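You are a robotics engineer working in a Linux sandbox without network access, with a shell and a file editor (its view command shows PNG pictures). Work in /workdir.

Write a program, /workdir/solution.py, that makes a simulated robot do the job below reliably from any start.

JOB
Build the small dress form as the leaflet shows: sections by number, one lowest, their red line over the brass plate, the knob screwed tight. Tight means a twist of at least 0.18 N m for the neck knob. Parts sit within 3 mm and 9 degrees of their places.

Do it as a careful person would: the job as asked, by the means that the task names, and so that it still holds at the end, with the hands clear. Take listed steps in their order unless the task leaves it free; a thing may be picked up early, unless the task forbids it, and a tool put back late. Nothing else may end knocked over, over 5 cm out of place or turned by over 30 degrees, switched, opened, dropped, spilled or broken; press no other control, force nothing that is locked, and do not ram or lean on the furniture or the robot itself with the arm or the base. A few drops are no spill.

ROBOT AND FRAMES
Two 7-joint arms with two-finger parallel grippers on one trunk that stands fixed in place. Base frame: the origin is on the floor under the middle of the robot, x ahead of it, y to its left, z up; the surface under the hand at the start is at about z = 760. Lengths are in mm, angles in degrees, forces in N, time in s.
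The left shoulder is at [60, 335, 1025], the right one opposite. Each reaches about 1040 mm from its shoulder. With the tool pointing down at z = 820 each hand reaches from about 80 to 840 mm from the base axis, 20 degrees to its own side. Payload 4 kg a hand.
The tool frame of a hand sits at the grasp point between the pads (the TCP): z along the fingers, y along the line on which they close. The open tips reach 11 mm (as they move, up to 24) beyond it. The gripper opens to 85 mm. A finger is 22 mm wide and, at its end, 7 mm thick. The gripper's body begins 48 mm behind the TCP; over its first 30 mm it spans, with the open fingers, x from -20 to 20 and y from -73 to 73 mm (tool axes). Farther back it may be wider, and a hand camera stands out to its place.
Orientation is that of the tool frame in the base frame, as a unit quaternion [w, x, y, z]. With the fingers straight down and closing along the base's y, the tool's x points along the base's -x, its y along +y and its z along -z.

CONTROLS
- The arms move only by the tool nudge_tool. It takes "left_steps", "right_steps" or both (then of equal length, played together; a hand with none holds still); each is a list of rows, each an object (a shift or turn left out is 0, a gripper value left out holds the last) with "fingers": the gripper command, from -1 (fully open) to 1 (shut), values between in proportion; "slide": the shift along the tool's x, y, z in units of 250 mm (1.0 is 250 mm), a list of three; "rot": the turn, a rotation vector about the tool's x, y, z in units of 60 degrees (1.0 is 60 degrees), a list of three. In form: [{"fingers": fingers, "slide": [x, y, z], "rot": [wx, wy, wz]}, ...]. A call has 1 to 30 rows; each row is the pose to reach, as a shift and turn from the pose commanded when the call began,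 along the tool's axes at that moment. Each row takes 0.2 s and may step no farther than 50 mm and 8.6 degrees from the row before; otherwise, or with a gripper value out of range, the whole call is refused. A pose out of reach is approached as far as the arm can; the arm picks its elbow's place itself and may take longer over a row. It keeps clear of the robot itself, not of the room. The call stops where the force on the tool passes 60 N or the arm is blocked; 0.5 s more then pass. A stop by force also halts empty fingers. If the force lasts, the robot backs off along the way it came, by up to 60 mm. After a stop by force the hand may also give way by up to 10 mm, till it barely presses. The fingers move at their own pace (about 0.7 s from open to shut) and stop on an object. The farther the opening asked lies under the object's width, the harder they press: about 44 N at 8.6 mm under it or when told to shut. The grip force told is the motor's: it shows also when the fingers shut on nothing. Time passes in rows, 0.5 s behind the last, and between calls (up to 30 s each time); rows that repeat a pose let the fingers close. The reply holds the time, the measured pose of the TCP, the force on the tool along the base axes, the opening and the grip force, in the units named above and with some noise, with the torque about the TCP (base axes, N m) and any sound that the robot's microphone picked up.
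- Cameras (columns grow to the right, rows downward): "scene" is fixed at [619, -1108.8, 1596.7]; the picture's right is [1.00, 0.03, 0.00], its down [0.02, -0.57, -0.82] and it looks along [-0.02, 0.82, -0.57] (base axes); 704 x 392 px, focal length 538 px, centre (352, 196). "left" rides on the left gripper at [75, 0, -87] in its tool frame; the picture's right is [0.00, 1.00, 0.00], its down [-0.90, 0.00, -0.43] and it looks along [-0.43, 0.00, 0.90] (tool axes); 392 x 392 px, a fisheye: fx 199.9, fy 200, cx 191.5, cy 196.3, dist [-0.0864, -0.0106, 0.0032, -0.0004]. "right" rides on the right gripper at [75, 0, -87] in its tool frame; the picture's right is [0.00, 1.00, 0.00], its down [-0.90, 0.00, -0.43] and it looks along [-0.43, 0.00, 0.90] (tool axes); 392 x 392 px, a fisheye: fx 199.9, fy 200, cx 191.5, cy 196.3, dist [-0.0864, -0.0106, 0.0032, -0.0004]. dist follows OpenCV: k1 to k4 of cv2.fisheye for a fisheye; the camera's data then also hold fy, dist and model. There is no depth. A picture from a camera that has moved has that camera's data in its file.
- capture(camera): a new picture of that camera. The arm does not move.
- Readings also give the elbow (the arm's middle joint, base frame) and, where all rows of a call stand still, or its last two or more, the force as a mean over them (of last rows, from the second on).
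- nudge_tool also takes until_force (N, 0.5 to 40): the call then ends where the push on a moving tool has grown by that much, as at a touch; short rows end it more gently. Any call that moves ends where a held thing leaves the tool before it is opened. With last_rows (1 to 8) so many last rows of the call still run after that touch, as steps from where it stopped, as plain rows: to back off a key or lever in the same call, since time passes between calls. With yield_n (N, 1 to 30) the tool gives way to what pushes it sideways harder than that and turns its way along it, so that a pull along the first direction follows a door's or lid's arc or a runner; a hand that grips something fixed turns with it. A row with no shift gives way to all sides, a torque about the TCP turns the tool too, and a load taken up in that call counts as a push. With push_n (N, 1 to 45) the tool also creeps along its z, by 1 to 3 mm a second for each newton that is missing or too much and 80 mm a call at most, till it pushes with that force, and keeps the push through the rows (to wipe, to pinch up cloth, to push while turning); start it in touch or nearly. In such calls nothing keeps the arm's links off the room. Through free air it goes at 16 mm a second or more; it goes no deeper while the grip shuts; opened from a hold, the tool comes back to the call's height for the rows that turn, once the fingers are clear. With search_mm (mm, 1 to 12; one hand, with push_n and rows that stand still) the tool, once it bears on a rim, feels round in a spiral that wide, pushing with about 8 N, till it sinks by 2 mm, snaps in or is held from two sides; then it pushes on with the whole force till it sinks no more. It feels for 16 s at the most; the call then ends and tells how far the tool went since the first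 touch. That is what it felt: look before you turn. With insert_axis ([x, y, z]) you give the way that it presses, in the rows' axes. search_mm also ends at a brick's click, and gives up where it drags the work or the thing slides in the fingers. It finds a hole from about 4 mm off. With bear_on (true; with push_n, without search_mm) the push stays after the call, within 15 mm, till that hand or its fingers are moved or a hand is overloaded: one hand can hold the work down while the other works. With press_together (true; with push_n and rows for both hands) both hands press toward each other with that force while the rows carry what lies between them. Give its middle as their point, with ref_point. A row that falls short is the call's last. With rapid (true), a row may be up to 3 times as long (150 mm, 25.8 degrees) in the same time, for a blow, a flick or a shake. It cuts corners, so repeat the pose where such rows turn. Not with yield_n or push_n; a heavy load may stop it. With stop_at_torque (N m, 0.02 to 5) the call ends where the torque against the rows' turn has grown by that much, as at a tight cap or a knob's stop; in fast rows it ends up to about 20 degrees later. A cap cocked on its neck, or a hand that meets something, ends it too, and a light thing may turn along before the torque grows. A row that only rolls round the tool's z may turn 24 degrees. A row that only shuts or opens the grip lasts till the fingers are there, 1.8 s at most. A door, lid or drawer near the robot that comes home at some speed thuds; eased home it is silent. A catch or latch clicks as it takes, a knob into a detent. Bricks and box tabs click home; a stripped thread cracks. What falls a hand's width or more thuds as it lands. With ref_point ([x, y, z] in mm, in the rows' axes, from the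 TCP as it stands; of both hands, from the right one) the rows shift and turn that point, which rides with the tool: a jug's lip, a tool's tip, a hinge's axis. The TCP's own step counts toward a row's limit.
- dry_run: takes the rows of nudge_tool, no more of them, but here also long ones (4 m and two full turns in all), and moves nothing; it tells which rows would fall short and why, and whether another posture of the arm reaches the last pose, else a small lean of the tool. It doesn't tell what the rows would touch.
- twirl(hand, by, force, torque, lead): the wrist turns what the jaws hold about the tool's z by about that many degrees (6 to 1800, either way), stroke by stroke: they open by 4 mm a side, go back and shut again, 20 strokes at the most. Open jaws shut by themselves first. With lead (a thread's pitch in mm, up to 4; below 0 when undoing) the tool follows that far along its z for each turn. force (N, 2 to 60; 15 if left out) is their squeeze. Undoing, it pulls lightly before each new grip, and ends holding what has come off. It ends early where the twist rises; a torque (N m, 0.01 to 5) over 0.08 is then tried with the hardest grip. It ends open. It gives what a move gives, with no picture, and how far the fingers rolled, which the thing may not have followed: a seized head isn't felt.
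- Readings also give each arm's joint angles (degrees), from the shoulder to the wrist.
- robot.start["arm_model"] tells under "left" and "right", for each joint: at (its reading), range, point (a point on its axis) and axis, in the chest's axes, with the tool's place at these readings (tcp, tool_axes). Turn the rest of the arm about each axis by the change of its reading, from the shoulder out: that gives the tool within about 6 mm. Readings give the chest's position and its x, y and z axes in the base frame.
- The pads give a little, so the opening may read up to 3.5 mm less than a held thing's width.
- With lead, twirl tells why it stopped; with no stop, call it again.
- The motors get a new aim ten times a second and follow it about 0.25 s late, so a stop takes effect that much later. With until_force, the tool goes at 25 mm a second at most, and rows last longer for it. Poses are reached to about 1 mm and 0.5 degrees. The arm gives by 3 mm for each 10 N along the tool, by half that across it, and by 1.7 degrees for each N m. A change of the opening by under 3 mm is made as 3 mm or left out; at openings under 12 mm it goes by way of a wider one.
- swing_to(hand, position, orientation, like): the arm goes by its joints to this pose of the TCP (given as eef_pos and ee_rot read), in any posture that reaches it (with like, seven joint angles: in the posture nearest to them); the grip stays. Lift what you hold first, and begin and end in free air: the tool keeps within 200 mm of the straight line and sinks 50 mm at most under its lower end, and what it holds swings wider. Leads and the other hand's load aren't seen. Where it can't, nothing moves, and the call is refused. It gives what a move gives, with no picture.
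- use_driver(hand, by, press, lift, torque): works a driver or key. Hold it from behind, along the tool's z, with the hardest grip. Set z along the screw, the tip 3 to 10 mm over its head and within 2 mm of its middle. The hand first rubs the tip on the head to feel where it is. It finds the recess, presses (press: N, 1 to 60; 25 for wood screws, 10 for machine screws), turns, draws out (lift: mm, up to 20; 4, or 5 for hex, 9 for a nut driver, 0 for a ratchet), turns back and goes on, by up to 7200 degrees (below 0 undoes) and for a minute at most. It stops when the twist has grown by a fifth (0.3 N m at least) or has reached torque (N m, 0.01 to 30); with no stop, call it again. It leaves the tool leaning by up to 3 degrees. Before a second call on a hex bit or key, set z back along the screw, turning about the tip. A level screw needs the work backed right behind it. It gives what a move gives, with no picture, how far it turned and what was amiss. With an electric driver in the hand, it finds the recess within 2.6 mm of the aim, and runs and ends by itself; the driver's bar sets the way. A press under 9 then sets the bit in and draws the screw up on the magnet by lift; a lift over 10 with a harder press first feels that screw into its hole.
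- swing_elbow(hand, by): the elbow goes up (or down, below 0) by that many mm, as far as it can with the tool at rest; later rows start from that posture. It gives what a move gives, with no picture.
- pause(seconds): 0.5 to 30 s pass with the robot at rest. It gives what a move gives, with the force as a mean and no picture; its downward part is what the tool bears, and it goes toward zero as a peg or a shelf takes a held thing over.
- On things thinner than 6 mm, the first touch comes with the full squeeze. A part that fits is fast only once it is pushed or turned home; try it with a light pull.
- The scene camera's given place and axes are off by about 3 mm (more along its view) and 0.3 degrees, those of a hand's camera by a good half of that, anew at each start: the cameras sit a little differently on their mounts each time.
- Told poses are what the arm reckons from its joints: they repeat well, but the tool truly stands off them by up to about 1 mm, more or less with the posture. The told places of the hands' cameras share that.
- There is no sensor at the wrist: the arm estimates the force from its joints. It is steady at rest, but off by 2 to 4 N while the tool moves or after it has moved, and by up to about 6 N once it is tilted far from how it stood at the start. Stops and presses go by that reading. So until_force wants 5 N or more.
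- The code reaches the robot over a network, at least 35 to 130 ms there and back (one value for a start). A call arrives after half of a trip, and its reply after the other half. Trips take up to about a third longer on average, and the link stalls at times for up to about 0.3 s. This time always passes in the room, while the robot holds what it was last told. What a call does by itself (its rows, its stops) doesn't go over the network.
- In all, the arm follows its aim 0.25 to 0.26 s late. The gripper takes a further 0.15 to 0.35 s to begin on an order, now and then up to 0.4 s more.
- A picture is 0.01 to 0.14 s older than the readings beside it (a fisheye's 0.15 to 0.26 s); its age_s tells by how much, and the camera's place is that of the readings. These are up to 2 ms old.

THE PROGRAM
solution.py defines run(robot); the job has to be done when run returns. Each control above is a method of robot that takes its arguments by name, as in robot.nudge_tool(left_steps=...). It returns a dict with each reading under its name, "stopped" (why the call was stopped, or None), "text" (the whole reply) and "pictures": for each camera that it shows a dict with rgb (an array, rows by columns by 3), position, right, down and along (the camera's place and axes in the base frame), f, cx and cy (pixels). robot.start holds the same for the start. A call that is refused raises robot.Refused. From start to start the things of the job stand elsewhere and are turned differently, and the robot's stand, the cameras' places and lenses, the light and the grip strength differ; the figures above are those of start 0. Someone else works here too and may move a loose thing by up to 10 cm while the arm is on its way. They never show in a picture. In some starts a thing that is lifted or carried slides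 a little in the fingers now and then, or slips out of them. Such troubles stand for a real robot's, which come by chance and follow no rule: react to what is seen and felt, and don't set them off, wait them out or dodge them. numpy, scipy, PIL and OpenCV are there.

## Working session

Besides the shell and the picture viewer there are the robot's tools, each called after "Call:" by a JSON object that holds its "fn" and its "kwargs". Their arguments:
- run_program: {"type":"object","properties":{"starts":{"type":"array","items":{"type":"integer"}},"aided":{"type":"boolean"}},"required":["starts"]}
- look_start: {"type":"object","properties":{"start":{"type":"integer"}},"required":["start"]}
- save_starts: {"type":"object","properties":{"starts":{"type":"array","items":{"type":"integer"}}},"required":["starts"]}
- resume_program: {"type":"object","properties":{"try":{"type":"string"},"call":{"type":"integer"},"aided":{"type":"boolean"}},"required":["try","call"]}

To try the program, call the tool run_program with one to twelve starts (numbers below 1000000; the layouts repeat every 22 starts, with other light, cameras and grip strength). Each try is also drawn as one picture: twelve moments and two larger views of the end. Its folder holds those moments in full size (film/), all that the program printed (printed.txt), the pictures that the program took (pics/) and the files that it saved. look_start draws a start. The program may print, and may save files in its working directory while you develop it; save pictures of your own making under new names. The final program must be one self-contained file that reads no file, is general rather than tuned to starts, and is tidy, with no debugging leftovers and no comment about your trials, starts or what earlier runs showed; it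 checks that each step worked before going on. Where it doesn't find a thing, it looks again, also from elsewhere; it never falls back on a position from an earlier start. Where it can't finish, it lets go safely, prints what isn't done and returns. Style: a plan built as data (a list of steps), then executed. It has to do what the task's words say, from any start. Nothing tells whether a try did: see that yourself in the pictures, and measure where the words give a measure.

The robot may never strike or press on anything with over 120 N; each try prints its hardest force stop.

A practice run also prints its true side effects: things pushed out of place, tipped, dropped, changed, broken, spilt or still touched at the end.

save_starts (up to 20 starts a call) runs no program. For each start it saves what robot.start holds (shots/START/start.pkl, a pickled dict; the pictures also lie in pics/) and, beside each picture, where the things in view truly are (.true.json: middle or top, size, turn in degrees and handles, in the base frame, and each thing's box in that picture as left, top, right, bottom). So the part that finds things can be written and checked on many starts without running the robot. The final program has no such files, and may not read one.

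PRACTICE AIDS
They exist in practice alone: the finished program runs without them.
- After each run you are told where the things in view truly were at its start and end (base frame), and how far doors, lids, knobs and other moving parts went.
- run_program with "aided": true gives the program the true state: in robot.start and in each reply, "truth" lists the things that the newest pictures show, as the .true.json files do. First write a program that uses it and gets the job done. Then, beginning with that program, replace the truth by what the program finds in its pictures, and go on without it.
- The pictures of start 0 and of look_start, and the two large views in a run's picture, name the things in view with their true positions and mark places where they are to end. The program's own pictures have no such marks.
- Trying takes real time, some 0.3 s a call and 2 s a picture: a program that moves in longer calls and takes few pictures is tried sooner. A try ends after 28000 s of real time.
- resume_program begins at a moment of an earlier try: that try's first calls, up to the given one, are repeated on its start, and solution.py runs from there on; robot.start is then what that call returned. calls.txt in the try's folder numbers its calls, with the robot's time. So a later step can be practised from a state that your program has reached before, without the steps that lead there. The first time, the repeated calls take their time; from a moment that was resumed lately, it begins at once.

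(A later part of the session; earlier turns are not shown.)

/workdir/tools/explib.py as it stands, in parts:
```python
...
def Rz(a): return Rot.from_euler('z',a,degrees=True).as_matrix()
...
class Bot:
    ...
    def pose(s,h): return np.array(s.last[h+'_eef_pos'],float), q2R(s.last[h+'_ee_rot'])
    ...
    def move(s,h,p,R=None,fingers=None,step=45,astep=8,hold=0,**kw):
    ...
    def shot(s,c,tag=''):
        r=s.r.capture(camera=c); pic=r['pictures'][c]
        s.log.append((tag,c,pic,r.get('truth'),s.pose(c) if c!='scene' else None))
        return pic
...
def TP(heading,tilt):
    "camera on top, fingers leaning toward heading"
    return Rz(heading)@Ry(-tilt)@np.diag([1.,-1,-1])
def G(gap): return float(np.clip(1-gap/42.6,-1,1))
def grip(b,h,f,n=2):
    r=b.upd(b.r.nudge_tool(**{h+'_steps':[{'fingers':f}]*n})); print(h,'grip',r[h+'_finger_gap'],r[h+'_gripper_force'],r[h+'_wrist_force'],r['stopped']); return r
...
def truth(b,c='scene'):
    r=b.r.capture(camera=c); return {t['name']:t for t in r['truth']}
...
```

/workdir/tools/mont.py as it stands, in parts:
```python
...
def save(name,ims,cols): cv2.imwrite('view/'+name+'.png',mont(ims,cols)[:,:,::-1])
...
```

```bash
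cd /workdir; ls; ls runs; ls tools; head -c 2500 runs/012_start2/printed.txt; echo; tail -n 30 runs/012_start2/calls.txt
```

```text
pics
runs
shots
solution.py
start0
tools
view
002_start1
004_start1
005_start1
006_start1
007_start2
008_start2
009_start2
010_start2
011_start2
012_start2
cam.py
e1.py
e2.py
e3.py
e4.py
e5.py
e6.py
e7.py
e8.py
emu.py
explib.py
kin.py
lay.py
model2.py
mont.py
right to [ 560 -130 1090] err [-0.2  0.3  0. ] 0.21 stop None F [-0.2, -3.0, -0.7] gap 0.0 J [1.9, 24.5, -35.3, 73.7, 20.7, 72.9, -26.9] []
right to [ 540  -20 1090] err [ 0.1 -0.1  0.4] 0.41 stop None F [-2.3, -3.2, -0.1] gap 0.0 J [33.6, 33.7, -19.8, 57.1, 30.7, 88.7, -85.4] []
right to [ 523.9    9.4 1075. ] err [ 0.4 -0.4 -0.1] 0.25 stop None F [-0.5, -2.6, -1.2] gap 0.0 J [56.5, 37.8, -10.2, 72.6, 59.9, 88.1, -112.7] []
right to [ 563.7  -18.5 1043. ] err [-0.5  0.3 -0.5] 0.25 stop None F [-1.1, -3.7, -1.4] gap 0.0 J [52.0, 38.8, -8.9, 76.7, 61.5, 81.0, -114.1] []
right to [ 563.7  -18.5 1041. ] err [0.3 0.1 0.7] 0.25 stop None F [-0.6, -2.9, -0.6] gap 0.0 J [51.9, 38.9, -8.9, 76.7, 61.6, 80.8, -114.1] []
right to [ 563.7  -18.5 1002. ] err [ 0.6  0.4 35.9] 0.63 stop stopped in row 4 (right hand): the force on the tool changed by as much as was asked; the commanded pose now lies on the row's line, as far along as the tool got F [-0.8, -3.1, 0.4] gap 0.0 J [52.2, 39.0, -8.5, 77.6, 62.0, 80.1, -115.7] []
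OFFSET (0, 0) sank -0.900000000000091
right to [ 563.7  -18.5 1045. ] err [-0.  -1.2 -0.3] 0.46 stop None F [-0.4, -2.6, -0.3] gap 0.0 J [51.8, 38.5, -8.8, 76.6, 61.2, 80.9, -113.5] []
right to [ 564.6  -19.1 1043. ] err [-0.7  1.2  0.6] 0.07 stop None F [-0.9, -3.1, -0.2] gap 0.0 J [52.2, 38.8, -8.6, 76.7, 61.6, 80.9, -114.2] []
right to [ 564.6  -19.1 1041. ] err [ 0.8 -0.3 -0.2] 0.17 stop None F [0.0, -2.0, 0.3] gap 0.0 J [52.0, 38.9, -8.5, 77.0, 61.7, 80.5, -114.5] []
right to [ 564.6  -19.1 1002. ] err [ 0.7 -0.2 34.8] 0.22 stop stopped in row 5 (right hand): the force on the tool changed by as much as was asked; the commanded pose now lies on the row's line, as far along as the tool got F [1.0, -3.2, 0.7] gap 0.0 J [52.2, 39.2, -8.3, 77.4, 61.7, 80.1, -115.0] []
OFFSET (1, 0) sank 0.20000000000004547
right to [ 564.6  -19.1 1045. ] err [-0.2 -0.   0. ] 0.49 stop None F [-0.5, -2.9, 0.1] gap 0.0 J [51.9, 38.3, -8.6, 76.9, 61.3, 80.4, -113.5] []
right to [ 565.4  -19.7 1043. ] err [-0.4  0.4 -0.6] 0.26 stop None F [-0.7, -2.8, 0.0] gap 0.0 J [52.3, 38.8, -8.2, 76.9, 61.6, 80.5, -114.5] []
right to [ 565.4  -19.7 1041. ] err [0.7 0.2 0.3] 0.26 stop None F [-0.5, -3.1, 0.0] gap 0.0 J [52.2, 38.9, -8.2, 76.9, 61.6, 80.4, -114.6] []
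right to [ 565.4  -19.7 1002. ] err [ 0.4 -0.2 34.5] 0.26 stop stopped in row 5 (right hand): the force on the tool changed by as much as was asked; the commanded pose now lies on the row's line, as far along as the tool got
124 154.1 s nudge_tool
125 155.2 s nudge_tool
126 155.2 s capture
127 156.7 s nudge_tool
128 156.8 s capture
129 157.6 s nudge_tool
130 158.6 s nudge_tool
131 159.6 s nudge_tool
132 159.7 s capture
133 161.0 s nudge_tool
134 161.1 s capture
135 161.9 s nudge_tool
136 162.9 s nudge_tool
137 163.9 s nudge_tool
138 164.0 s capture
139 165.5 s nudge_tool
140 165.6 s capture
141 166.4 s nudge_tool
142 167.4 s nudge_tool
143 168.4 s nudge_tool
144 168.5 s capture
145 169.9 s nudge_tool
146 170.0 s capture
147 170.8 s nudge_tool
148 171.8 s nudge_tool
149 172.8 s nudge_tool
150 172.9 s capture
151 174.4 s nudge_tool
152 174.6 s capture
153 175.4 s nudge_tool
```

```bash
cd /workdir; cat tools/explib.py; cat tools/kin.py; cat tools/emu.py; cat tools/cam.py; cat tools/mont.py
```

```text
import numpy as np, cv2, pickle, time
from scipy.spatial.transform import Rotation as Rot

def q2R(q): return Rot.from_quat([q[1],q[2],q[3],q[0]]).as_matrix()
def R2q(R):
    x,y,z,w=Rot.from_matrix(R).as_quat(); return [float(w),float(x),float(y),float(z)]
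def Rz(a): return Rot.from_euler('z',a,degrees=True).as_matrix()
def Ry(a): return Rot.from_euler('y',a,degrees=True).as_matrix()
def Rx(a): return Rot.from_euler('x',a,degrees=True).as_matrix()
DOWN=np.diag([-1.,1,-1])
CAM=np.array([75.,0,-87])
class Bot:
    def __init__(s,robot):
        s.r=robot; s.last=robot.start; s.n=0; s.log=[]
    def pose(s,h): return np.array(s.last[h+'_eef_pos'],float), q2R(s.last[h+'_ee_rot'])
    def upd(s,r):
        if h_ok(r): s.last=r
        return r
    def move(s,h,p,R=None,fingers=None,step=45,astep=8,hold=0,**kw):
        while True:
            p0,R0=s.pose(h)
            if R is None: R=R0
            d=R0.T@(np.array(p,float)-p0); w=Rot.from_matrix(R0.T@R).as_rotvec(degrees=True)
            n=max(1,int(np.ceil(max(np.linalg.norm(d)/step,np.linalg.norm(w)/astep))))
            m=min(n,30-hold)
            rows=[]
            for i in list(range(1,m+1))+[m]*hold:
                row={'slide':(d*i/n/250).tolist(),'rot':(w*i/n/60).tolist()}
                if fingers is not None: row['fingers']=fingers
                rows.append(row)
            r=s.upd(s.r.nudge_tool(**{h+'_steps':rows},**kw))
            if m==n or r['stopped']: break
        p1,R1=s.pose(h)
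        print(h,'to',np.round(p,1),'err',np.round(p1-p,1),round(np.degrees(Rot.from_matrix(R1.T@R).magnitude()),2),'stop',r['stopped'],'F',r[h+'_wrist_force'],'gap',r[h+'_finger_gap'],'J',r[h+'_joint angles'],list(r.get('pictures',{})))
        return r
    def shot(s,c,tag=''):
        r=s.r.capture(camera=c); pic=r['pictures'][c]
        s.log.append((tag,c,pic,r.get('truth'),s.pose(c) if c!='scene' else None))
        return pic
    def save(s,name='shots.pkl'):
        pickle.dump(s.log,open(name,'wb'))
def h_ok(r): return 'left_eef_pos' in r and 'right_eef_pos' in r
def look_pose(cam,target,up=None):
    a=np.array(target,float)-cam; a/=np.linalg.norm(a)
    dn=np.array([0,0,-1.]) if up is None else -np.array(up,float)
    dn=dn-a*(a@dn); dn/=np.linalg.norm(dn); rt=np.cross(dn,a)
    C=np.array([[0,1,0],[-0.9018,0,-0.4321],[-0.4321,0,0.9018]]).T
    R=np.array([rt,dn,a]).T@C.T
    return cam-R@CAM,R
def TP(heading,tilt):
    "camera on top, fingers leaning toward heading"
    return Rz(heading)@Ry(-tilt)@np.diag([1.,-1,-1])
def G(gap): return float(np.clip(1-gap/42.6,-1,1))
def grip(b,h,f,n=2):
    r=b.upd(b.r.nudge_tool(**{h+'_steps':[{'fingers':f}]*n})); print(h,'grip',r[h+'_finger_gap'],r[h+'_gripper_force'],r[h+'_wrist_force'],r['stopped']); return r
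def swing(b,h,p,R,**k):
    r=b.upd(b.r.swing_to(hand=h,position=[float(x) for x in p],orientation=R2q(R),**k)); print(h,'swing',r[h+'_joint angles'],r['clock']); return r
def truth(b,c='scene'):
    r=b.r.capture(camera=c); return {t['name']:t for t in r['truth']}
def goto(b,h,p,R):
    if not hasattr(b,'arms'):
        import pickle as _p
        b.arms={k:Arm(MODEL[k],np.array(b.last['chest position'])) for k in MODEL}
    q,c=b.arms[h].postures(p,R); c=c+(np.abs(q-b.last[h+'_joint angles']).max(1)/200)**2
    q=q[np.argmin(c)]; print('like',np.round(q))
    return swing(b,h,p,R,like=[float(x) for x in q])
import numpy as np
from scipy.spatial.transform import Rotation as Rot
def _r(axis,a):
    a=np.radians(np.asarray(a,float)); c,s=np.cos(a),np.sin(a); M=np.zeros(a.shape+(3,3))
    i,j=(axis+1)%3,(axis+2)%3
    M[...,axis,axis]=1; M[...,i,i]=c; M[...,j,j]=c; M[...,j,i]=s; M[...,i,j]=-s
    return M
class Arm:
    def __init__(s,model,chest):
        pt=np.array(model['point'])+chest; ax=np.array(model['axis']); q=np.array(model['at'])
        s.range=np.array(model['range']); s.sh=pt[1]; s.sh=np.array([pt[0][0],pt[0][1],pt[1][2]])
        tcp=np.array(model['tcp'])+chest
        s.L=[np.linalg.norm(pt[3]-pt[1]),np.linalg.norm(pt[5]-pt[3]),np.linalg.norm(tcp-pt[5])]
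        s.sign=np.ones(7); R=np.eye(3)
        for i in range(7):
            k=2 if i%2==0 else 1
            s.sign[i]=np.sign(R[:,k]@ax[i]); R=R@_r(k,s.sign[i]*q[i])
        s.off=R.T@np.array(model['tool_axes']).T
        s.model=model; s.chest=chest
    def fk(s,q):
        a=np.asarray(q)*s.sign
        R=_r(2,a[...,0])@_r(1,a[...,1]); e=s.sh+s.L[0]*R[...,2]
        R=R@_r(2,a[...,2])@_r(1,a[...,3]); w=e+s.L[1]*R[...,2]
        R=R@_r(2,a[...,4])@_r(1,a[...,5])@_r(2,a[...,6])@s.off
        return e,w,w+s.L[2]*R[...,2],R
    def exact(s,q):
        m=s.model; R=np.eye(3); t=np.zeros(3)
        for i in range(7):
            Ri=Rot.from_rotvec(np.array(m['axis'][i])*(q[i]-m['at'][i]),degrees=True).as_matrix(); p=np.array(m['point'][i])
            t=R@(p-Ri@p)+t; R=R@Ri
        return R@np.array(m['tcp'])+t+s.chest, R@np.array(m['tool_axes']).T
    def postures(s,p,R,swivel=np.arange(-30,76,7.5)):
        w=np.asarray(p,float)-s.L[2]*R[:,2]-s.sh; d=np.linalg.norm(w); u=w/d
        a,b=s.L[:2]
        if not 250<d<a+b-4: return np.zeros((0,7)),np.zeros(0)
        up=np.array([0,0,1.])-u[2]*u; up/=np.linalg.norm(up); out=np.cross(up,u)*np.sign(s.sh[1])
        t=(a*a-b*b+d*d)/(2*d); sw=np.radians(swivel)[:,None]
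        e=t*u+np.sqrt(a*a-t*t)*(np.cos(sw)*up+np.sin(sw)*out); f=(w-e)/b; e=e/a
        res=[];sws=[]
        for k in (1,-1):
            a1=np.degrees(np.arctan2(k*e[:,1],k*e[:,0])); a2=k*np.degrees(np.arccos(e[:,2]))
            M=_r(2,a1)@_r(1,a2); g=np.einsum('nji,nj->ni',M,f)
            a3=np.degrees(np.arctan2(g[:,1],g[:,0])); a4=np.degrees(np.arccos(np.clip(g[:,2],-1,1)))
            N=(M@_r(2,a3)@_r(1,a4)).transpose(0,2,1)@R@s.off.T
            for m in (1,-1):
                a5=np.degrees(np.arctan2(m*N[:,1,2],m*N[:,0,2])); a6=m*np.degrees(np.arccos(np.clip(N[:,2,2],-1,1)))
                a7=np.degrees(np.arctan2(m*N[:,2,1],-m*N[:,2,0]))
                res.append(np.stack([a1,a2,a3,a4,a5,a6,a7],1)*s.sign); sws.append(swivel)
        q=np.concatenate(res); sws=np.concatenate(sws)
        room=np.minimum(q-s.range[:,0],s.range[:,1]-q); room[:,3]=np.minimum(50,s.range[3,1]-q[:,3]+15)
        cost=((sws-15)/40)**2+(np.clip(1-room/45,0,None)**2).sum(1)*3+((q[:,[0,2,4]]/120)**2).sum(1)
        ok=room.min(1)>5
        return q[ok],cost[ok]
import sys; sys.path.insert(0,'tools')
from kin import *; from explib import *; from model2 import MODEL
np.set_printoptions(precision=1,suppress=True)
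def fkj(m,q):
    R=np.eye(3); t=np.array([0,0,1024.9]); P=[];A=[]
    for i in range(7):
        a=np.array(m['axis'][i]); p=np.array(m['point'][i])
        P.append(R@p+t); A.append(R@a)
        Ri=Rot.from_rotvec(a*(q[i]-m['at'][i]),degrees=True).as_matrix()
        t=R@(p-Ri@p)+t; R=R@Ri
    p=R@np.array(m['tcp'])+t; P=np.array(P);A=np.array(A)
    return p,R@np.array(m['tool_axes']).T,np.vstack([np.cross(A,p-P).T/1000,A.T]),P
def follow(m,q,p1,R1,W=np.ones(7)):
    q=np.array(q,float); p0,R0,_,_=fkj(m,q); w=Rot.from_matrix(R0.T@R1).as_rotvec()
    for s in np.linspace(0,1,60):
        pt=p0+s*(np.array(p1)-p0); Rt=R0@Rot.from_rotvec(w*s).as_matrix()
        for k in range(2):
            p,R,J,_=fkj(m,q); e=np.r_[(pt-p)/1000,Rot.from_matrix(Rt@R.T).as_rotvec()]
            q+=np.degrees(W*(J.T@np.linalg.solve((J*W)@J.T+1e-5*np.eye(6),e)))
    return q
if __name__=='__main__':
  for h,q0,p,R,q1 in [('right',[12.2,38.6,-12.8,60.6,8.0,81.5,52.8],[562.8,-37.1,940],TP(55,93),[-41.5,114,-86.2,125,8.2,-28.1,107.2]),
   ('right',[30.1, 38.6, 24.3, 61.5, -14.7, 82.6, 67.0],[568.7,-18.1,940],TP(-34,87),[98.6, 92.4, 83.4, 86.0, 0.1, 46.1, -96.4]),
   ('right',[6.5, 0.4, 8.4, 130.8, 87.6, -27.2, -66.2],[516.4,-202,842],TP(32,55),[-10.9, 44.2, -12.2, 144.8, 26.0, -57.8, 13.8]),
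   ('right',[-10.3, 49.1, -11.3, 144.8, 25.2, -62.4, 16.3],[516.4,-202,1072],TP(32,55),[-52.2, 0.7, -50.1, 128.0, 93.5, -27.0, -72.3]),
   ('left',[-20.8, -5.7, -18.6, 113.0, -23.2, 48.7, 43.9],[542,43,850],TP(-60,65),[9.2, 50.2, 2.7, 126.0, -125.6, 64.5, 175.5]),
   ('right',[33.0, 50.9, 8.6, 67.1, -7,62,5],[507,-12,808],TP(75,0),None),
   ('right',[2.6, 16.3, -6.8, 127.0, 23.8, -19.0, -14.7],[848.7,-28.7,880],TP(15,65),[30.1, 58.5, 11.5, 80.6, -10.2, -22.8, -3.6])]:
    print(follow(MODEL[h],q0,p,R),q1)
import numpy as np, cv2
def project(pic,P):
    d=np.asarray(P,float)-pic['position']
    x,y,z=d@np.asarray(pic['right']),d@np.asarray(pic['down']),d@np.asarray(pic['along'])
    if pic.get('model')=='fisheye':
        r=np.hypot(x,y)+1e-9; t=np.arctan2(r,z); k=pic['dist']
        s=t*(1+k[0]*t**2+k[1]*t**4+k[2]*t**6+k[3]*t**8)/r
    else: s=1/np.maximum(z,1e-6)
    return np.stack([pic['cx']+pic['f']*s*x,pic['cy']+pic.get('fy',pic['f'])*s*y],-1)
def plane(pic,c,ex,ey,half,res,interp=cv2.INTER_CUBIC):
    hx,hy=(half,half) if np.isscalar(half) else half
    u=np.arange(-hx,hx+1e-6,res); v=np.arange(-hy,hy+1e-6,res)
    P=np.asarray(c,float)+u[None,:,None]*np.asarray(ex)+v[:,None,None]*np.asarray(ey)
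    uv=project(pic,P).astype(np.float32)
    return cv2.remap(pic['rgb'],uv[...,0],uv[...,1],interp)
def ortho(pic,c,yaw,half,res):
    a=np.radians(yaw)
    return plane(pic,c,[np.cos(a),np.sin(a),0],[np.sin(a),-np.cos(a),0],half,res)
def grid(im,half,res,step=10,col=(0,255,255)):
    im=im.copy(); hx,hy=(half,half) if np.isscalar(half) else half
    for x in range(-int(hx//step)*step,int(hx)+1,step):
        for y in range(-int(hy//step)*step,int(hy)+1,step):
            cv2.circle(im,(int(round((x+hx)/res)),int(round((y+hy)/res))),2 if (x%50==0 and y%50==0) else 1,col if x or y else (255,0,0),-1)
    return im
import cv2,numpy as np,glob,sys,pickle
def mont(ims,cols):
    h=max(i.shape[0] for i in ims); w=max(i.shape[1] for i in ims)
    ims=[np.pad(i,((0,h-i.shape[0]),(0,w-i.shape[1]),(0,0))) for i in ims]
    while len(ims)%cols: ims.append(np.zeros_like(ims[0]))
    return np.vstack([np.hstack(ims[i:i+cols]) for i in range(0,len(ims),cols)])
def save(name,ims,cols): cv2.imwrite('view/'+name+'.png',mont(ims,cols)[:,:,::-1])
def up(im,k): return cv2.resize(im,None,fx=k,fy=k,interpolation=cv2.INTER_CUBIC)
```

```bash
cd /workdir; for i in 5 6 7 8; do echo "#### e$i"; cat tools/e$i.py; done; cat tools/model2.py | head -c 1500
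```

```text
#### e5
def run(robot):
    b=Bot(robot); h='right'
    T={t['name']:t for t in robot.start['truth']}
    b.move('left',[450,250,1080])
    swing(b,h,[500,-100,1000],TP(20,0))
    F=np.array(T['form foot']['centre'],float)
    b.move(h,[F[0],F[1],880],TP(30,0),fingers=G(55))
    b.move(h,[F[0],F[1],811],step=15,hold=1)
    grip(b,h,1)
    print(robot.pause(seconds=.5)['right_mean force'])
    b.move(h,[F[0],F[1],822],step=3)
    r=b.upd(robot.pause(seconds=.5)); print(r['right_mean force'],r['right_finger_gap']); print(truth(b)['form foot'])
    b.move(h,[F[0]-70,F[1]+10,822],TP(70,0),step=10)
    b.move(h,[F[0]-70,F[1]+10,811],step=3)
    grip(b,h,G(55)); b.move(h,[F[0]-70,F[1]+10,900],fingers=G(35))
    T=truth(b); print(T['form foot'])
    F=np.array(T['form foot']['centre'],float); fy=T['form foot']['yaw']
    P=np.array(T['form pole']['centre'],float); y=T['form pole']['yaw']-90
    b.move(h,[P[0],P[1],830],TP(y,0))
    b.move(h,[P[0],P[1],786],step=10,hold=1)
    grip(b,h,1)
    b.move(h,[P[0],P[1],850],step=10)
    hd=(fy-0+45)%90-45
    b.move(h,[600,-150,1000]); R=TP(hd,87); b.move(h,[F[0]-16*np.cos(np.radians(hd)),F[1]-16*np.sin(np.radians(hd)),940],R,hold=2)
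    t=truth(b)['form pole']; print(t); b.shot(h,'held')
    p,_=b.pose(h); d=F-np.array(t['centre']); d[2]=0
    b.move(h,p+d+[0,0,-10],R,hold=2); print(truth(b)['form pole'])
    r=b.move(h,p+d+[0,0,-60],R,step=3,until_force=8); print(r['text'])
    print(truth(b)['form pole'])
    b.save()
#### e6
def run(robot):
    b=Bot(robot); h='right'
    T={t['name']:t for t in robot.start['truth']}
    b.move('left',[450,250,1080])
    swing(b,h,[500,-100,1000],TP(20,0),like=[25,25,0,80,0,75,0])
    F=np.array(T['form foot']['centre'],float)
    b.move(h,[F[0],F[1],880],TP(30,0),fingers=G(55))
    b.move(h,[F[0],F[1],808],step=15,hold=1)
    grip(b,h,1)
    for i in range(1,4):
        r=b.move(h,[F[0]-25*i,F[1]+5*i,808],TP(30,0),step=5); print(r['right_ft_torque'])
    print(truth(b)['form foot'])
    for i in range(1,4):
        r=b.move(h,[F[0]-75,F[1]+15,808],TP(30+15*i,0),astep=4); print(r['right_ft_torque'])
    print(truth(b)['form foot'])
    for i in range(1,5):
        r=b.move(h,[F[0]-75,F[1]+15,808+2*i],step=1)
    grip(b,h,G(55)); b.move(h,[F[0]-70,F[1]+10,900],fingers=G(35))
    T=truth(b); print(T['form foot'])
    F=np.array(T['form foot']['centre'],float); fy=T['form foot']['yaw']
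    P=np.array(T['form pole']['centre'],float); y=T['form pole']['yaw']-90
    b.move(h,[P[0],P[1],830],TP(y,0))
    b.move(h,[P[0],P[1],786],step=10,hold=1)
    grip(b,h,1)
    b.move(h,[P[0],P[1],850],step=10)
    hd=(fy-45)%90+45
    b.move(h,[600,-150,1000]); R=TP(hd,93); b.move(h,[F[0]-16*np.cos(np.radians(hd)),F[1]-16*np.sin(np.radians(hd)),940],R,hold=2)
    t=truth(b)['form pole']; print(t); b.shot(h,'held')
    p,_=b.pose(h); d=F-np.array(t['centre']); d[2]=0
    b.move(h,p+d+[0,0,-10],R,hold=2); print(truth(b)['form pole'])
    r=b.move(h,p+d+[0,0,-60],R,step=3,until_force=8); print(r['text'])
    print(truth(b)['form pole'])
    b.save()
#### e7
def run(robot):
    b=Bot(robot); h='right'
    print(list(robot.start))
    p,R=b.pose(h)
    r=b.move(h,p+[0,0,-4],R,step=1,until_force=15); print(truth(b)['form pole'])
    r=b.move(h,p+[0,0,6],R,step=1); print(truth(b)['form pole'])
    r=b.move(h,p+[0,0,-4],R,step=1,until_force=8); print(truth(b)['form pole'])
    grip(b,h,G(50)); print(truth(b)['form pole'])
    b.move(h,p-R[:,2]*45+[0,0,10],R)
    b.move(h,p-R[:,2]*45+[0,0,200],R)
    T=truth(b); F=np.array(T['form foot']['centre'],float); F[2]=1015
    R=TP(-35,55); d=Rz(-35)[:,0]
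    goto(b,h,F-d*60+[0,0,60],R)
    for back,up in ((60,60),(60,10),(11,30),(11,0),(-20,40),(-45,30)):
        b.move(h,F-d*back+[0,0,up],R,hold=2); b.shot(h,'top')
    b.move(h,F-d*60+[0,0,60],R,fingers=1)
    b.move(h,F-d*45+[0,0,-15],R)
    for back in (30,26,22,18,14):
        b.move(h,F-d*back+[0,0,-15],R,step=2); print(truth(b)['form pole'])
    b.move(h,F-d*50+[0,0,-15],R,step=2); print(truth(b)['form pole'])
    b.save()
#### e8
def run(robot):
    b=Bot(robot); h='right'
    T=truth(b); P=np.array([573,-25.,1015])
    b.move(h,[560,-130,1090],TP(10,15)); b.move(h,[540,-20,1090],TP(-35,20))
    R=TP(-35,55); d=Rz(-35)[:,0]; n=Rz(-35)[:,1]
    b.move(h,P-d*60+[0,0,60],R); b.shot(h,'near')
    for e in [(0,0),(1,0),(2,0),(3,0),(4,0),(-2,0),(-3,0),(0,2),(0,3),(0,-2),(0,-3)]:
        t=P-d*(11.3-e[0])+n*e[1]+[0,0,22]
        b.move(h,t+[0,0,6],R,hold=1); b.move(h,t+[0,0,4],R,hold=1); b.shot(h,'over%s'%(e,))
        r=b.move(h,t+[0,0,-35],R,step=3,until_force=6); b.shot(h,'down'); print('OFFSET',e,'sank',t[2]-r['right_eef_pos'][2])
        b.move(h,t+[0,0,8],R,step=8)
    b.save()
MODEL={'left': {'at': [-3.75, 30.67, -40.6, 75.4, 19.64, 80.89, 144.13], 'range': [[-175.0, 175.0], [-126.0, 126.0], [-175.0, 175.0], [2.0, 145.0], [-175.0, 175.0], [-117.0, 117.0], [-175.0, 175.0]], 'point': [[60.0, 330.0, -128.4], [59.6, 335.4, 0.0], [166.3, 348.7, 180.9], [270.2, 350.7, 364.0], [433.7, 225.0, 333.2], [518.3, 163.6, 316.5], [518.3, 163.4, 149.0]], 'axis': [[0.0, 0.0, -1.0], [-0.0654, 0.9979, 0.0], [0.509, 0.0333, 0.8601], [0.5089, 0.7942, -0.332], [0.8001, -0.5787, -0.158], [0.5861, 0.8103, -0.0001], [0.0003, -0.0003, -1.0]], 'slides': [False, False, False, False, False, False, False], 'tcp': [518.3, 163.3, 7.0], 'tool_axes': [[-1.0, 0.0001, -0.0003], [0.0001, 1.0, -0.0003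], [0.0003, -0.0003, -1.0]]}, 'right': {'at': [-32.14, 18.35, -69.09, 87.37, 17.21, 86.19, 142.81], 'range': [[-175.0, 175.0], [-126.0, 126.0], [-175.0, 175.0], [2.0, 145.0], [-175.0, 175.0], [-117.0, 117.0], [-175.0, 175.0]], 'point': [[60.0, -330.0, -128.4], [57.1, -334.6, 0.0], [109.8, -375.2, 199.7], [162.3, -405.5, 401.2], [324.5, -275.0, 388.8], [408.6, -211.0, 381.5], [408.3, -211.3, 214.1]], 'axis': [[0.0, 0.0, 1.0], [0.532, 0.8468, 0.0], [-0.2666, 0.1675, -0.9492], [-0.5609, 0.7739, 0.2941], [-0.7952, -0.6024, 0.0687], [-0.6039, 0.7971, -0.0012], [0.0011, 0.0023, 1.0]], 'slides': [False, False, False, False, False, False, False], 'tcp': [408.2, -211.6, 72.0], 'tool_axes': [[-1.0, 0.0006, 0.0011], [0.0006, 1.0, -0.0023], [-0.0011, -0.0023, -1.0]]}}
```

```bash
cd /workdir; sed -n 70,92p runs/012_start2/calls.txt; tail -n 12 runs/011_start2/printed.txt | cut -c1-400; ls runs/012_start2/film runs/012_start2/pics | head -40
```

```text
70 98.9 s capture
71 99.0 s capture
72 100.1 s nudge_tool
73 106.4 s swing_to
74 108.7 s nudge_tool
75 108.8 s capture
76 110.7 s nudge_tool
77 110.8 s capture
78 112.9 s nudge_tool
79 113.0 s capture
80 114.2 s nudge_tool
81 114.2 s capture
82 116.4 s nudge_tool
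83 116.5 s capture
84 120.6 s nudge_tool
85 122.4 s nudge_tool
86 124.0 s nudge_tool
87 124.1 s capture
88 125.3 s nudge_tool
89 126.3 s nudge_tool
90 126.4 s capture
91 127.9 s nudge_tool
92 128.0 s capture
    ~~~~^^^^^^^^^^^^^^^^^^^^^^^
  File "solution.py", line 66, in goto
    return swing(b,h,p,R,like=[float(x) for x in q])
  File "solution.py", line 57, in swing
    r=b.upd(b.r.swing_to(hand=h,position=[float(x) for x in p],orientation=R2q(R),**k)); print(h,'swing',r[h+'_joint angles'],r['clock']); return r
            ~~~~~~~~~~~~^^^^^^^^^^^^^^^^^^^^^^^^^^^^^^^^^^^^^^^^^^^^^^^^^^^^^^^^^^^^^^
           ~~~~~~~~~~~~^^
Refused: it found no way there; nothing moved
runs/012_start2/film:
00_99s.png
01_106s.png
02_113s.png
03_116s.png
04_124s.png
05_131s.png
06_138s.png
07_148s.png
08_157s.png
09_166s.png
10_174s.png
11_175s.png

runs/012_start2/pics:
104_scene.json
104_scene.png
109_right.json
109_right.png
112_right.json
112_right.png
114_right.json
114_right.png
119_right.json
119_right.png
121_right.json
121_right.png
125_right.json
125_right.png
127_right.json
127_right.png
132_right.json
132_right.png
134_right.json
134_right.png
138_right.json
138_right.png
141_right.json
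141_right.png
145_right.json
```

View /workdir/runs/012_start2/film.png

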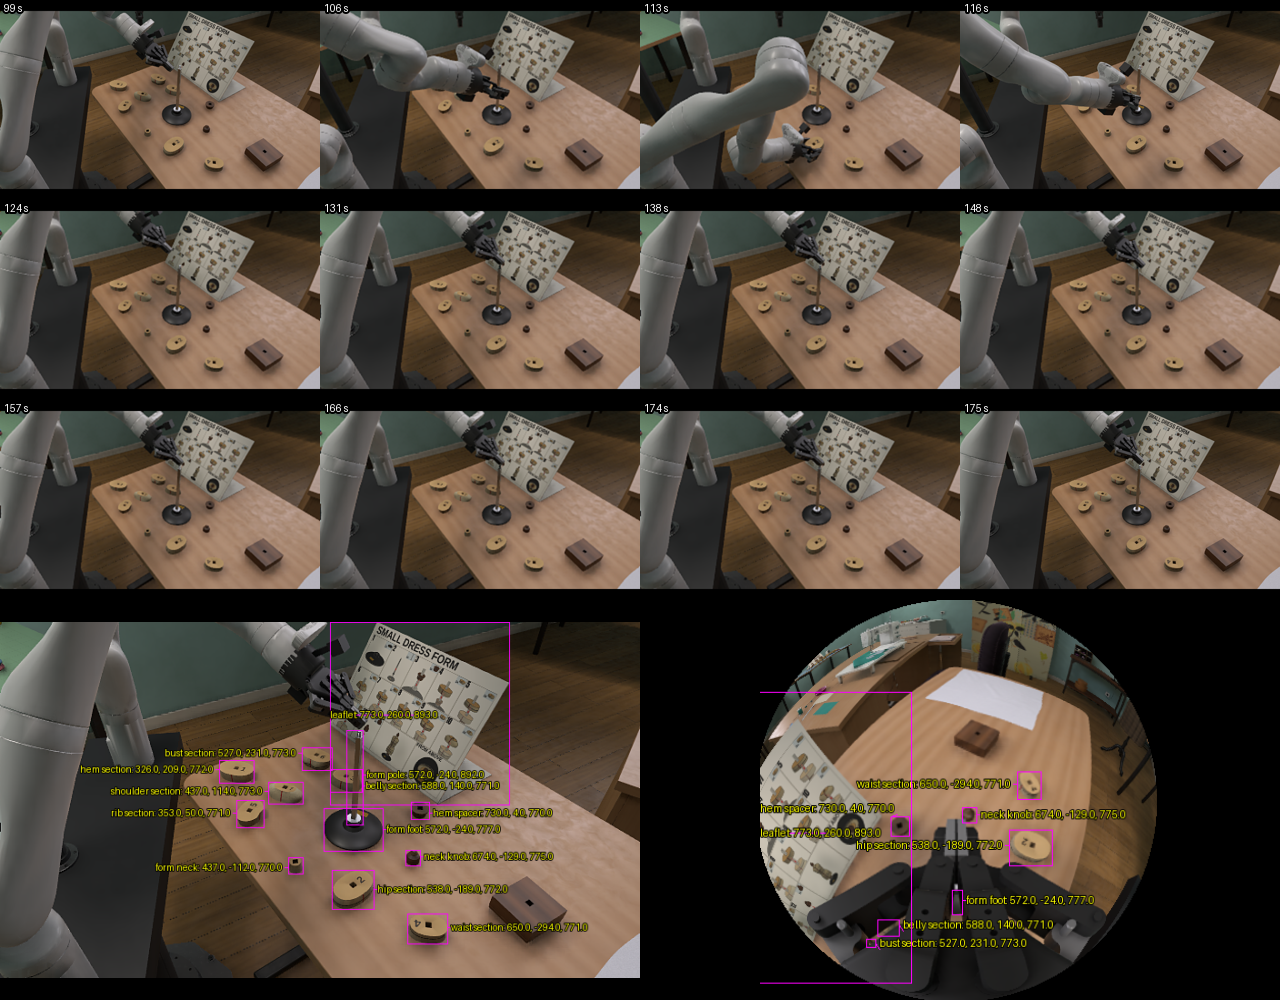

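```bash
cd /workdir; head -n 22 runs/011_start2/printed.txt | cut -c1-330; python3 -c "
import json
for t in json.load(open('shots/2/pics/000_scene.true.json')) if isinstance(json.load(open('shots/2/pics/000_scene.true.json')),list) else json.load(open('shots/2/pics/000_scene.true.json'))['things']: print(t)
" 2>&1 | grep -i hip; ls shots/2/pics; ls runs/011_start2/pics
```

```text
right to [ 532.2    3.9 1070.4] err [-0.2 -0.1  0.3] 0.26 stop None F [-0.4, -2.5, 0.1] gap 74.4 J [61.7, 36.9, 1.6, 73.7, 54.0, 82.2, -109.4] []
like [ -1.   1.  -0. 130.  88. -27. -67.]
right swing [6.5, 0.4, 8.4, 130.8, 87.6, -27.2, -66.2] 106.9
right to [ 516.4 -202.   842. ] err [-0.2  0.1  0.6] 0.29 stop None F [-1.1, -3.3, 0.0] gap 74.4 J [-10.9, 44.2, -12.2, 144.8, 26.0, -57.8, 13.8] []
right to [ 516.4 -202.   782. ] err [-0.7  0.4 -0.4] 0.35 stop None F [0.3, -2.4, -0.3] gap 74.4 J [-8.9, 57.7, -9.8, 143.6, 24.4, -68.9, 19.8] []
right grip 57.6 22.4 [0.0, -2.2, -0.4] None
right to [ 516.4 -202.   822. ] err [-0.  -0.3  0. ] 0.07 stop None F [0.3, -2.4, -1.0] gap 57.6 J [-10.3, 49.1, -11.3, 144.8, 25.2, -62.4, 16.3] []
right to [ 516.4 -202.  1072. ] err [-0.5 -0.6  0.6] 0.26 stop None F [0.2, -1.5, -1.6] gap 57.6 J [-52.2, 0.7, -50.1, 128.0, 93.5, -27.0, -72.3] []
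like [  62.   37.    0.   73.   55.   84. -111.]
Traceback (most recent call last):
  File "solution.py", line 131, in run
    goto(b,h,P-d*60+[0,0,60],R); b.shot(h,'near')
    ~~~~^^^^^^^^^^^^^^^^^^^^^^^
  File "solution.py", line 66, in goto
    return swing(b,h,p,R,like=[float(x) for x in q])
  File "solution.py", line 57, in swing
    r=b.upd(b.r.swing_to(hand=h,position=[float(x) for x in p],orientation=R2q(R),**k)); print(h,'swing',r[h+'_joint angles'],r['clock']); return r
            ~~~~~~~~~~~~^^^^^^^^^^^^^^^^^^^^^^^^^^^^^^^^^^^^^^^^^^^^^^^^^^^^^^^^^^^^^^
{'name': 'hip section', 'centre': [526.0, -196.0, 772.0], 'size': [88.0, 58.0, 24.0], 'yaw': 32.0, 'tilt': 0, 'foot_top_z': [760.0, 784.0], 'box': [359, 277, 405, 320]}
000_left.json
000_left.png
000_left.true.json
000_right.json
000_right.png
000_right.true.json
000_scene.json
000_scene.png
000_scene.true.json
087_scene.json
087_scene.png
088_scene.json
088_scene.png
093_right.json
093_right.png
095_right.json
095_right.png
098_right.json
098_right.png
100_right.json
100_right.png
```

```bash
cd /workdir; python3 -c "
import sys; sys.path.insert(0,'tools')
from mont import *
a=[cv2.imread('runs/012_start2/film/'+n)[:,:,::-1] for n in ['02_113s.png','03_116s.png']]
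import glob
f=sorted(glob.glob('runs/011_start2/film/*'));print(f)
a+= [cv2.imread(f[-1])[:,:,::-1], cv2.imread('runs/012_start2/pics/104_scene.png')[:,:,::-1]]
save('a',a,2)"; cat runs/012_start2/calls.txt | sed -n 76,90p
```

```text
['runs/011_start2/film/00_53s.png', 'runs/011_start2/film/01_59s.png', 'runs/011_start2/film/02_76s.png', 'runs/011_start2/film/03_82s.png', 'runs/011_start2/film/04_87s.png', 'runs/011_start2/film/05_93s.png', 'runs/011_start2/film/06_99s.png', 'runs/011_start2/film/07_99s.png', 'runs/011_start2/film/08_99s.png', 'runs/011_start2/film/09_107s.png', 'runs/011_start2/film/10_114s.png', 'runs/011_start2/film/11_118s.png']
76 110.7 s nudge_tool
77 110.8 s capture
78 112.9 s nudge_tool
79 113.0 s capture
80 114.2 s nudge_tool
81 114.2 s capture
82 116.4 s nudge_tool
83 116.5 s capture
84 120.6 s nudge_tool
85 122.4 s nudge_tool
86 124.0 s nudge_tool
87 124.1 s capture
88 125.3 s nudge_tool
89 126.3 s nudge_tool
90 126.4 s capture
```

View /workdir/view/a.png

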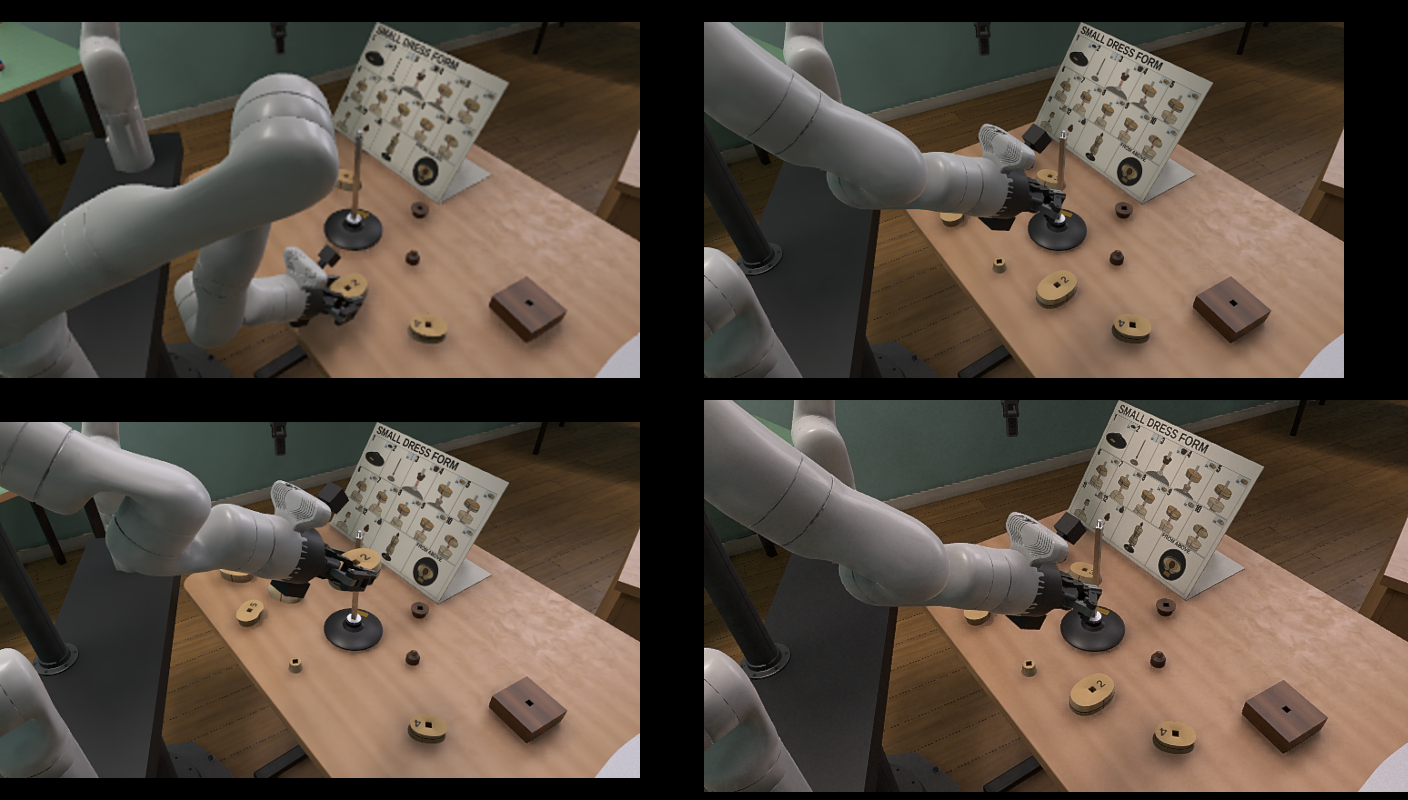

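```bash
cd /workdir; cat > tools/e9.py <<'EOF'
def run(robot):
    b=Bot(robot); h='right'
    T=truth(b); P=np.array([573,-25.,1015])
    print(T['hip section'])
    H=np.array(T['hip section']['centre'],float); y=T['hip section']['yaw']; d=Rz(y)[:,0]
    grip(b,h,G(74)); R=TP(y,55)
    for k in range(3):
        t=H-d*8; t[2]=782
        b.move(h,t+[0,0,60],R,fingers=G(74)); b.move(h,t,R,step=15,hold=1); grip(b,h,1); b.shot(h,'held0')
        b.move(h,t+[0,0,40],R,step=10); r=b.move(h,t+[0,0,290],R,step=30); b.shot(h,'held1')
        if r['right_finger_gap']>50: break
        T=truth(b); print(T['hip section']); H=np.array(T['hip section']['centre'],float); y=T['hip section']['yaw']; d=Rz(y)[:,0]; R=TP(y,55)
    b.move(h,[560,-130,1090],TP(10,15)); b.move(h,[540,-20,1090],TP(-35,20))
    R=TP(-35,55); d=Rz(-35)[:,0]; n=Rz(-35)[:,1]
    b.move(h,P-d*60+[0,0,60],R); b.shot(h,'near'); T=truth(b); print(T['hip section'],T['form pole'],b.pose(h)[0])
    for e in [(0,0),(1.5,0),(3,0),(4.5,0),(-1.5,0),(-3,0),(-4.5,0),(0,1.5),(0,3),(0,-1.5),(0,-3)]:
        t=P-d*(8-e[0])+n*e[1]+[0,0,22]
        b.move(h,t+[0,0,6],R,hold=1); b.move(h,t+[0,0,4],R,hold=1); b.shot(h,'over%s'%(e,))
        r=b.move(h,t+[0,0,-40],R,step=3,until_force=6); b.shot(h,'down'); print('OFFSET',e,'sank',t[2]-r['right_eef_pos'][2],r['right_wrist_force'],r['right_finger_gap'])
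        print([ (x['name'],x['centre'],x['yaw'],x['tilt']) for x in b.log[-1][3] if x['name'] in('hip section','form pole')])
        b.move(h,t+[0,0,8],R,step=8)
    b.save()
EOF
cat tools/explib.py tools/kin.py tools/model2.py tools/e9.py > solution.py
```

```text
(no output)
```

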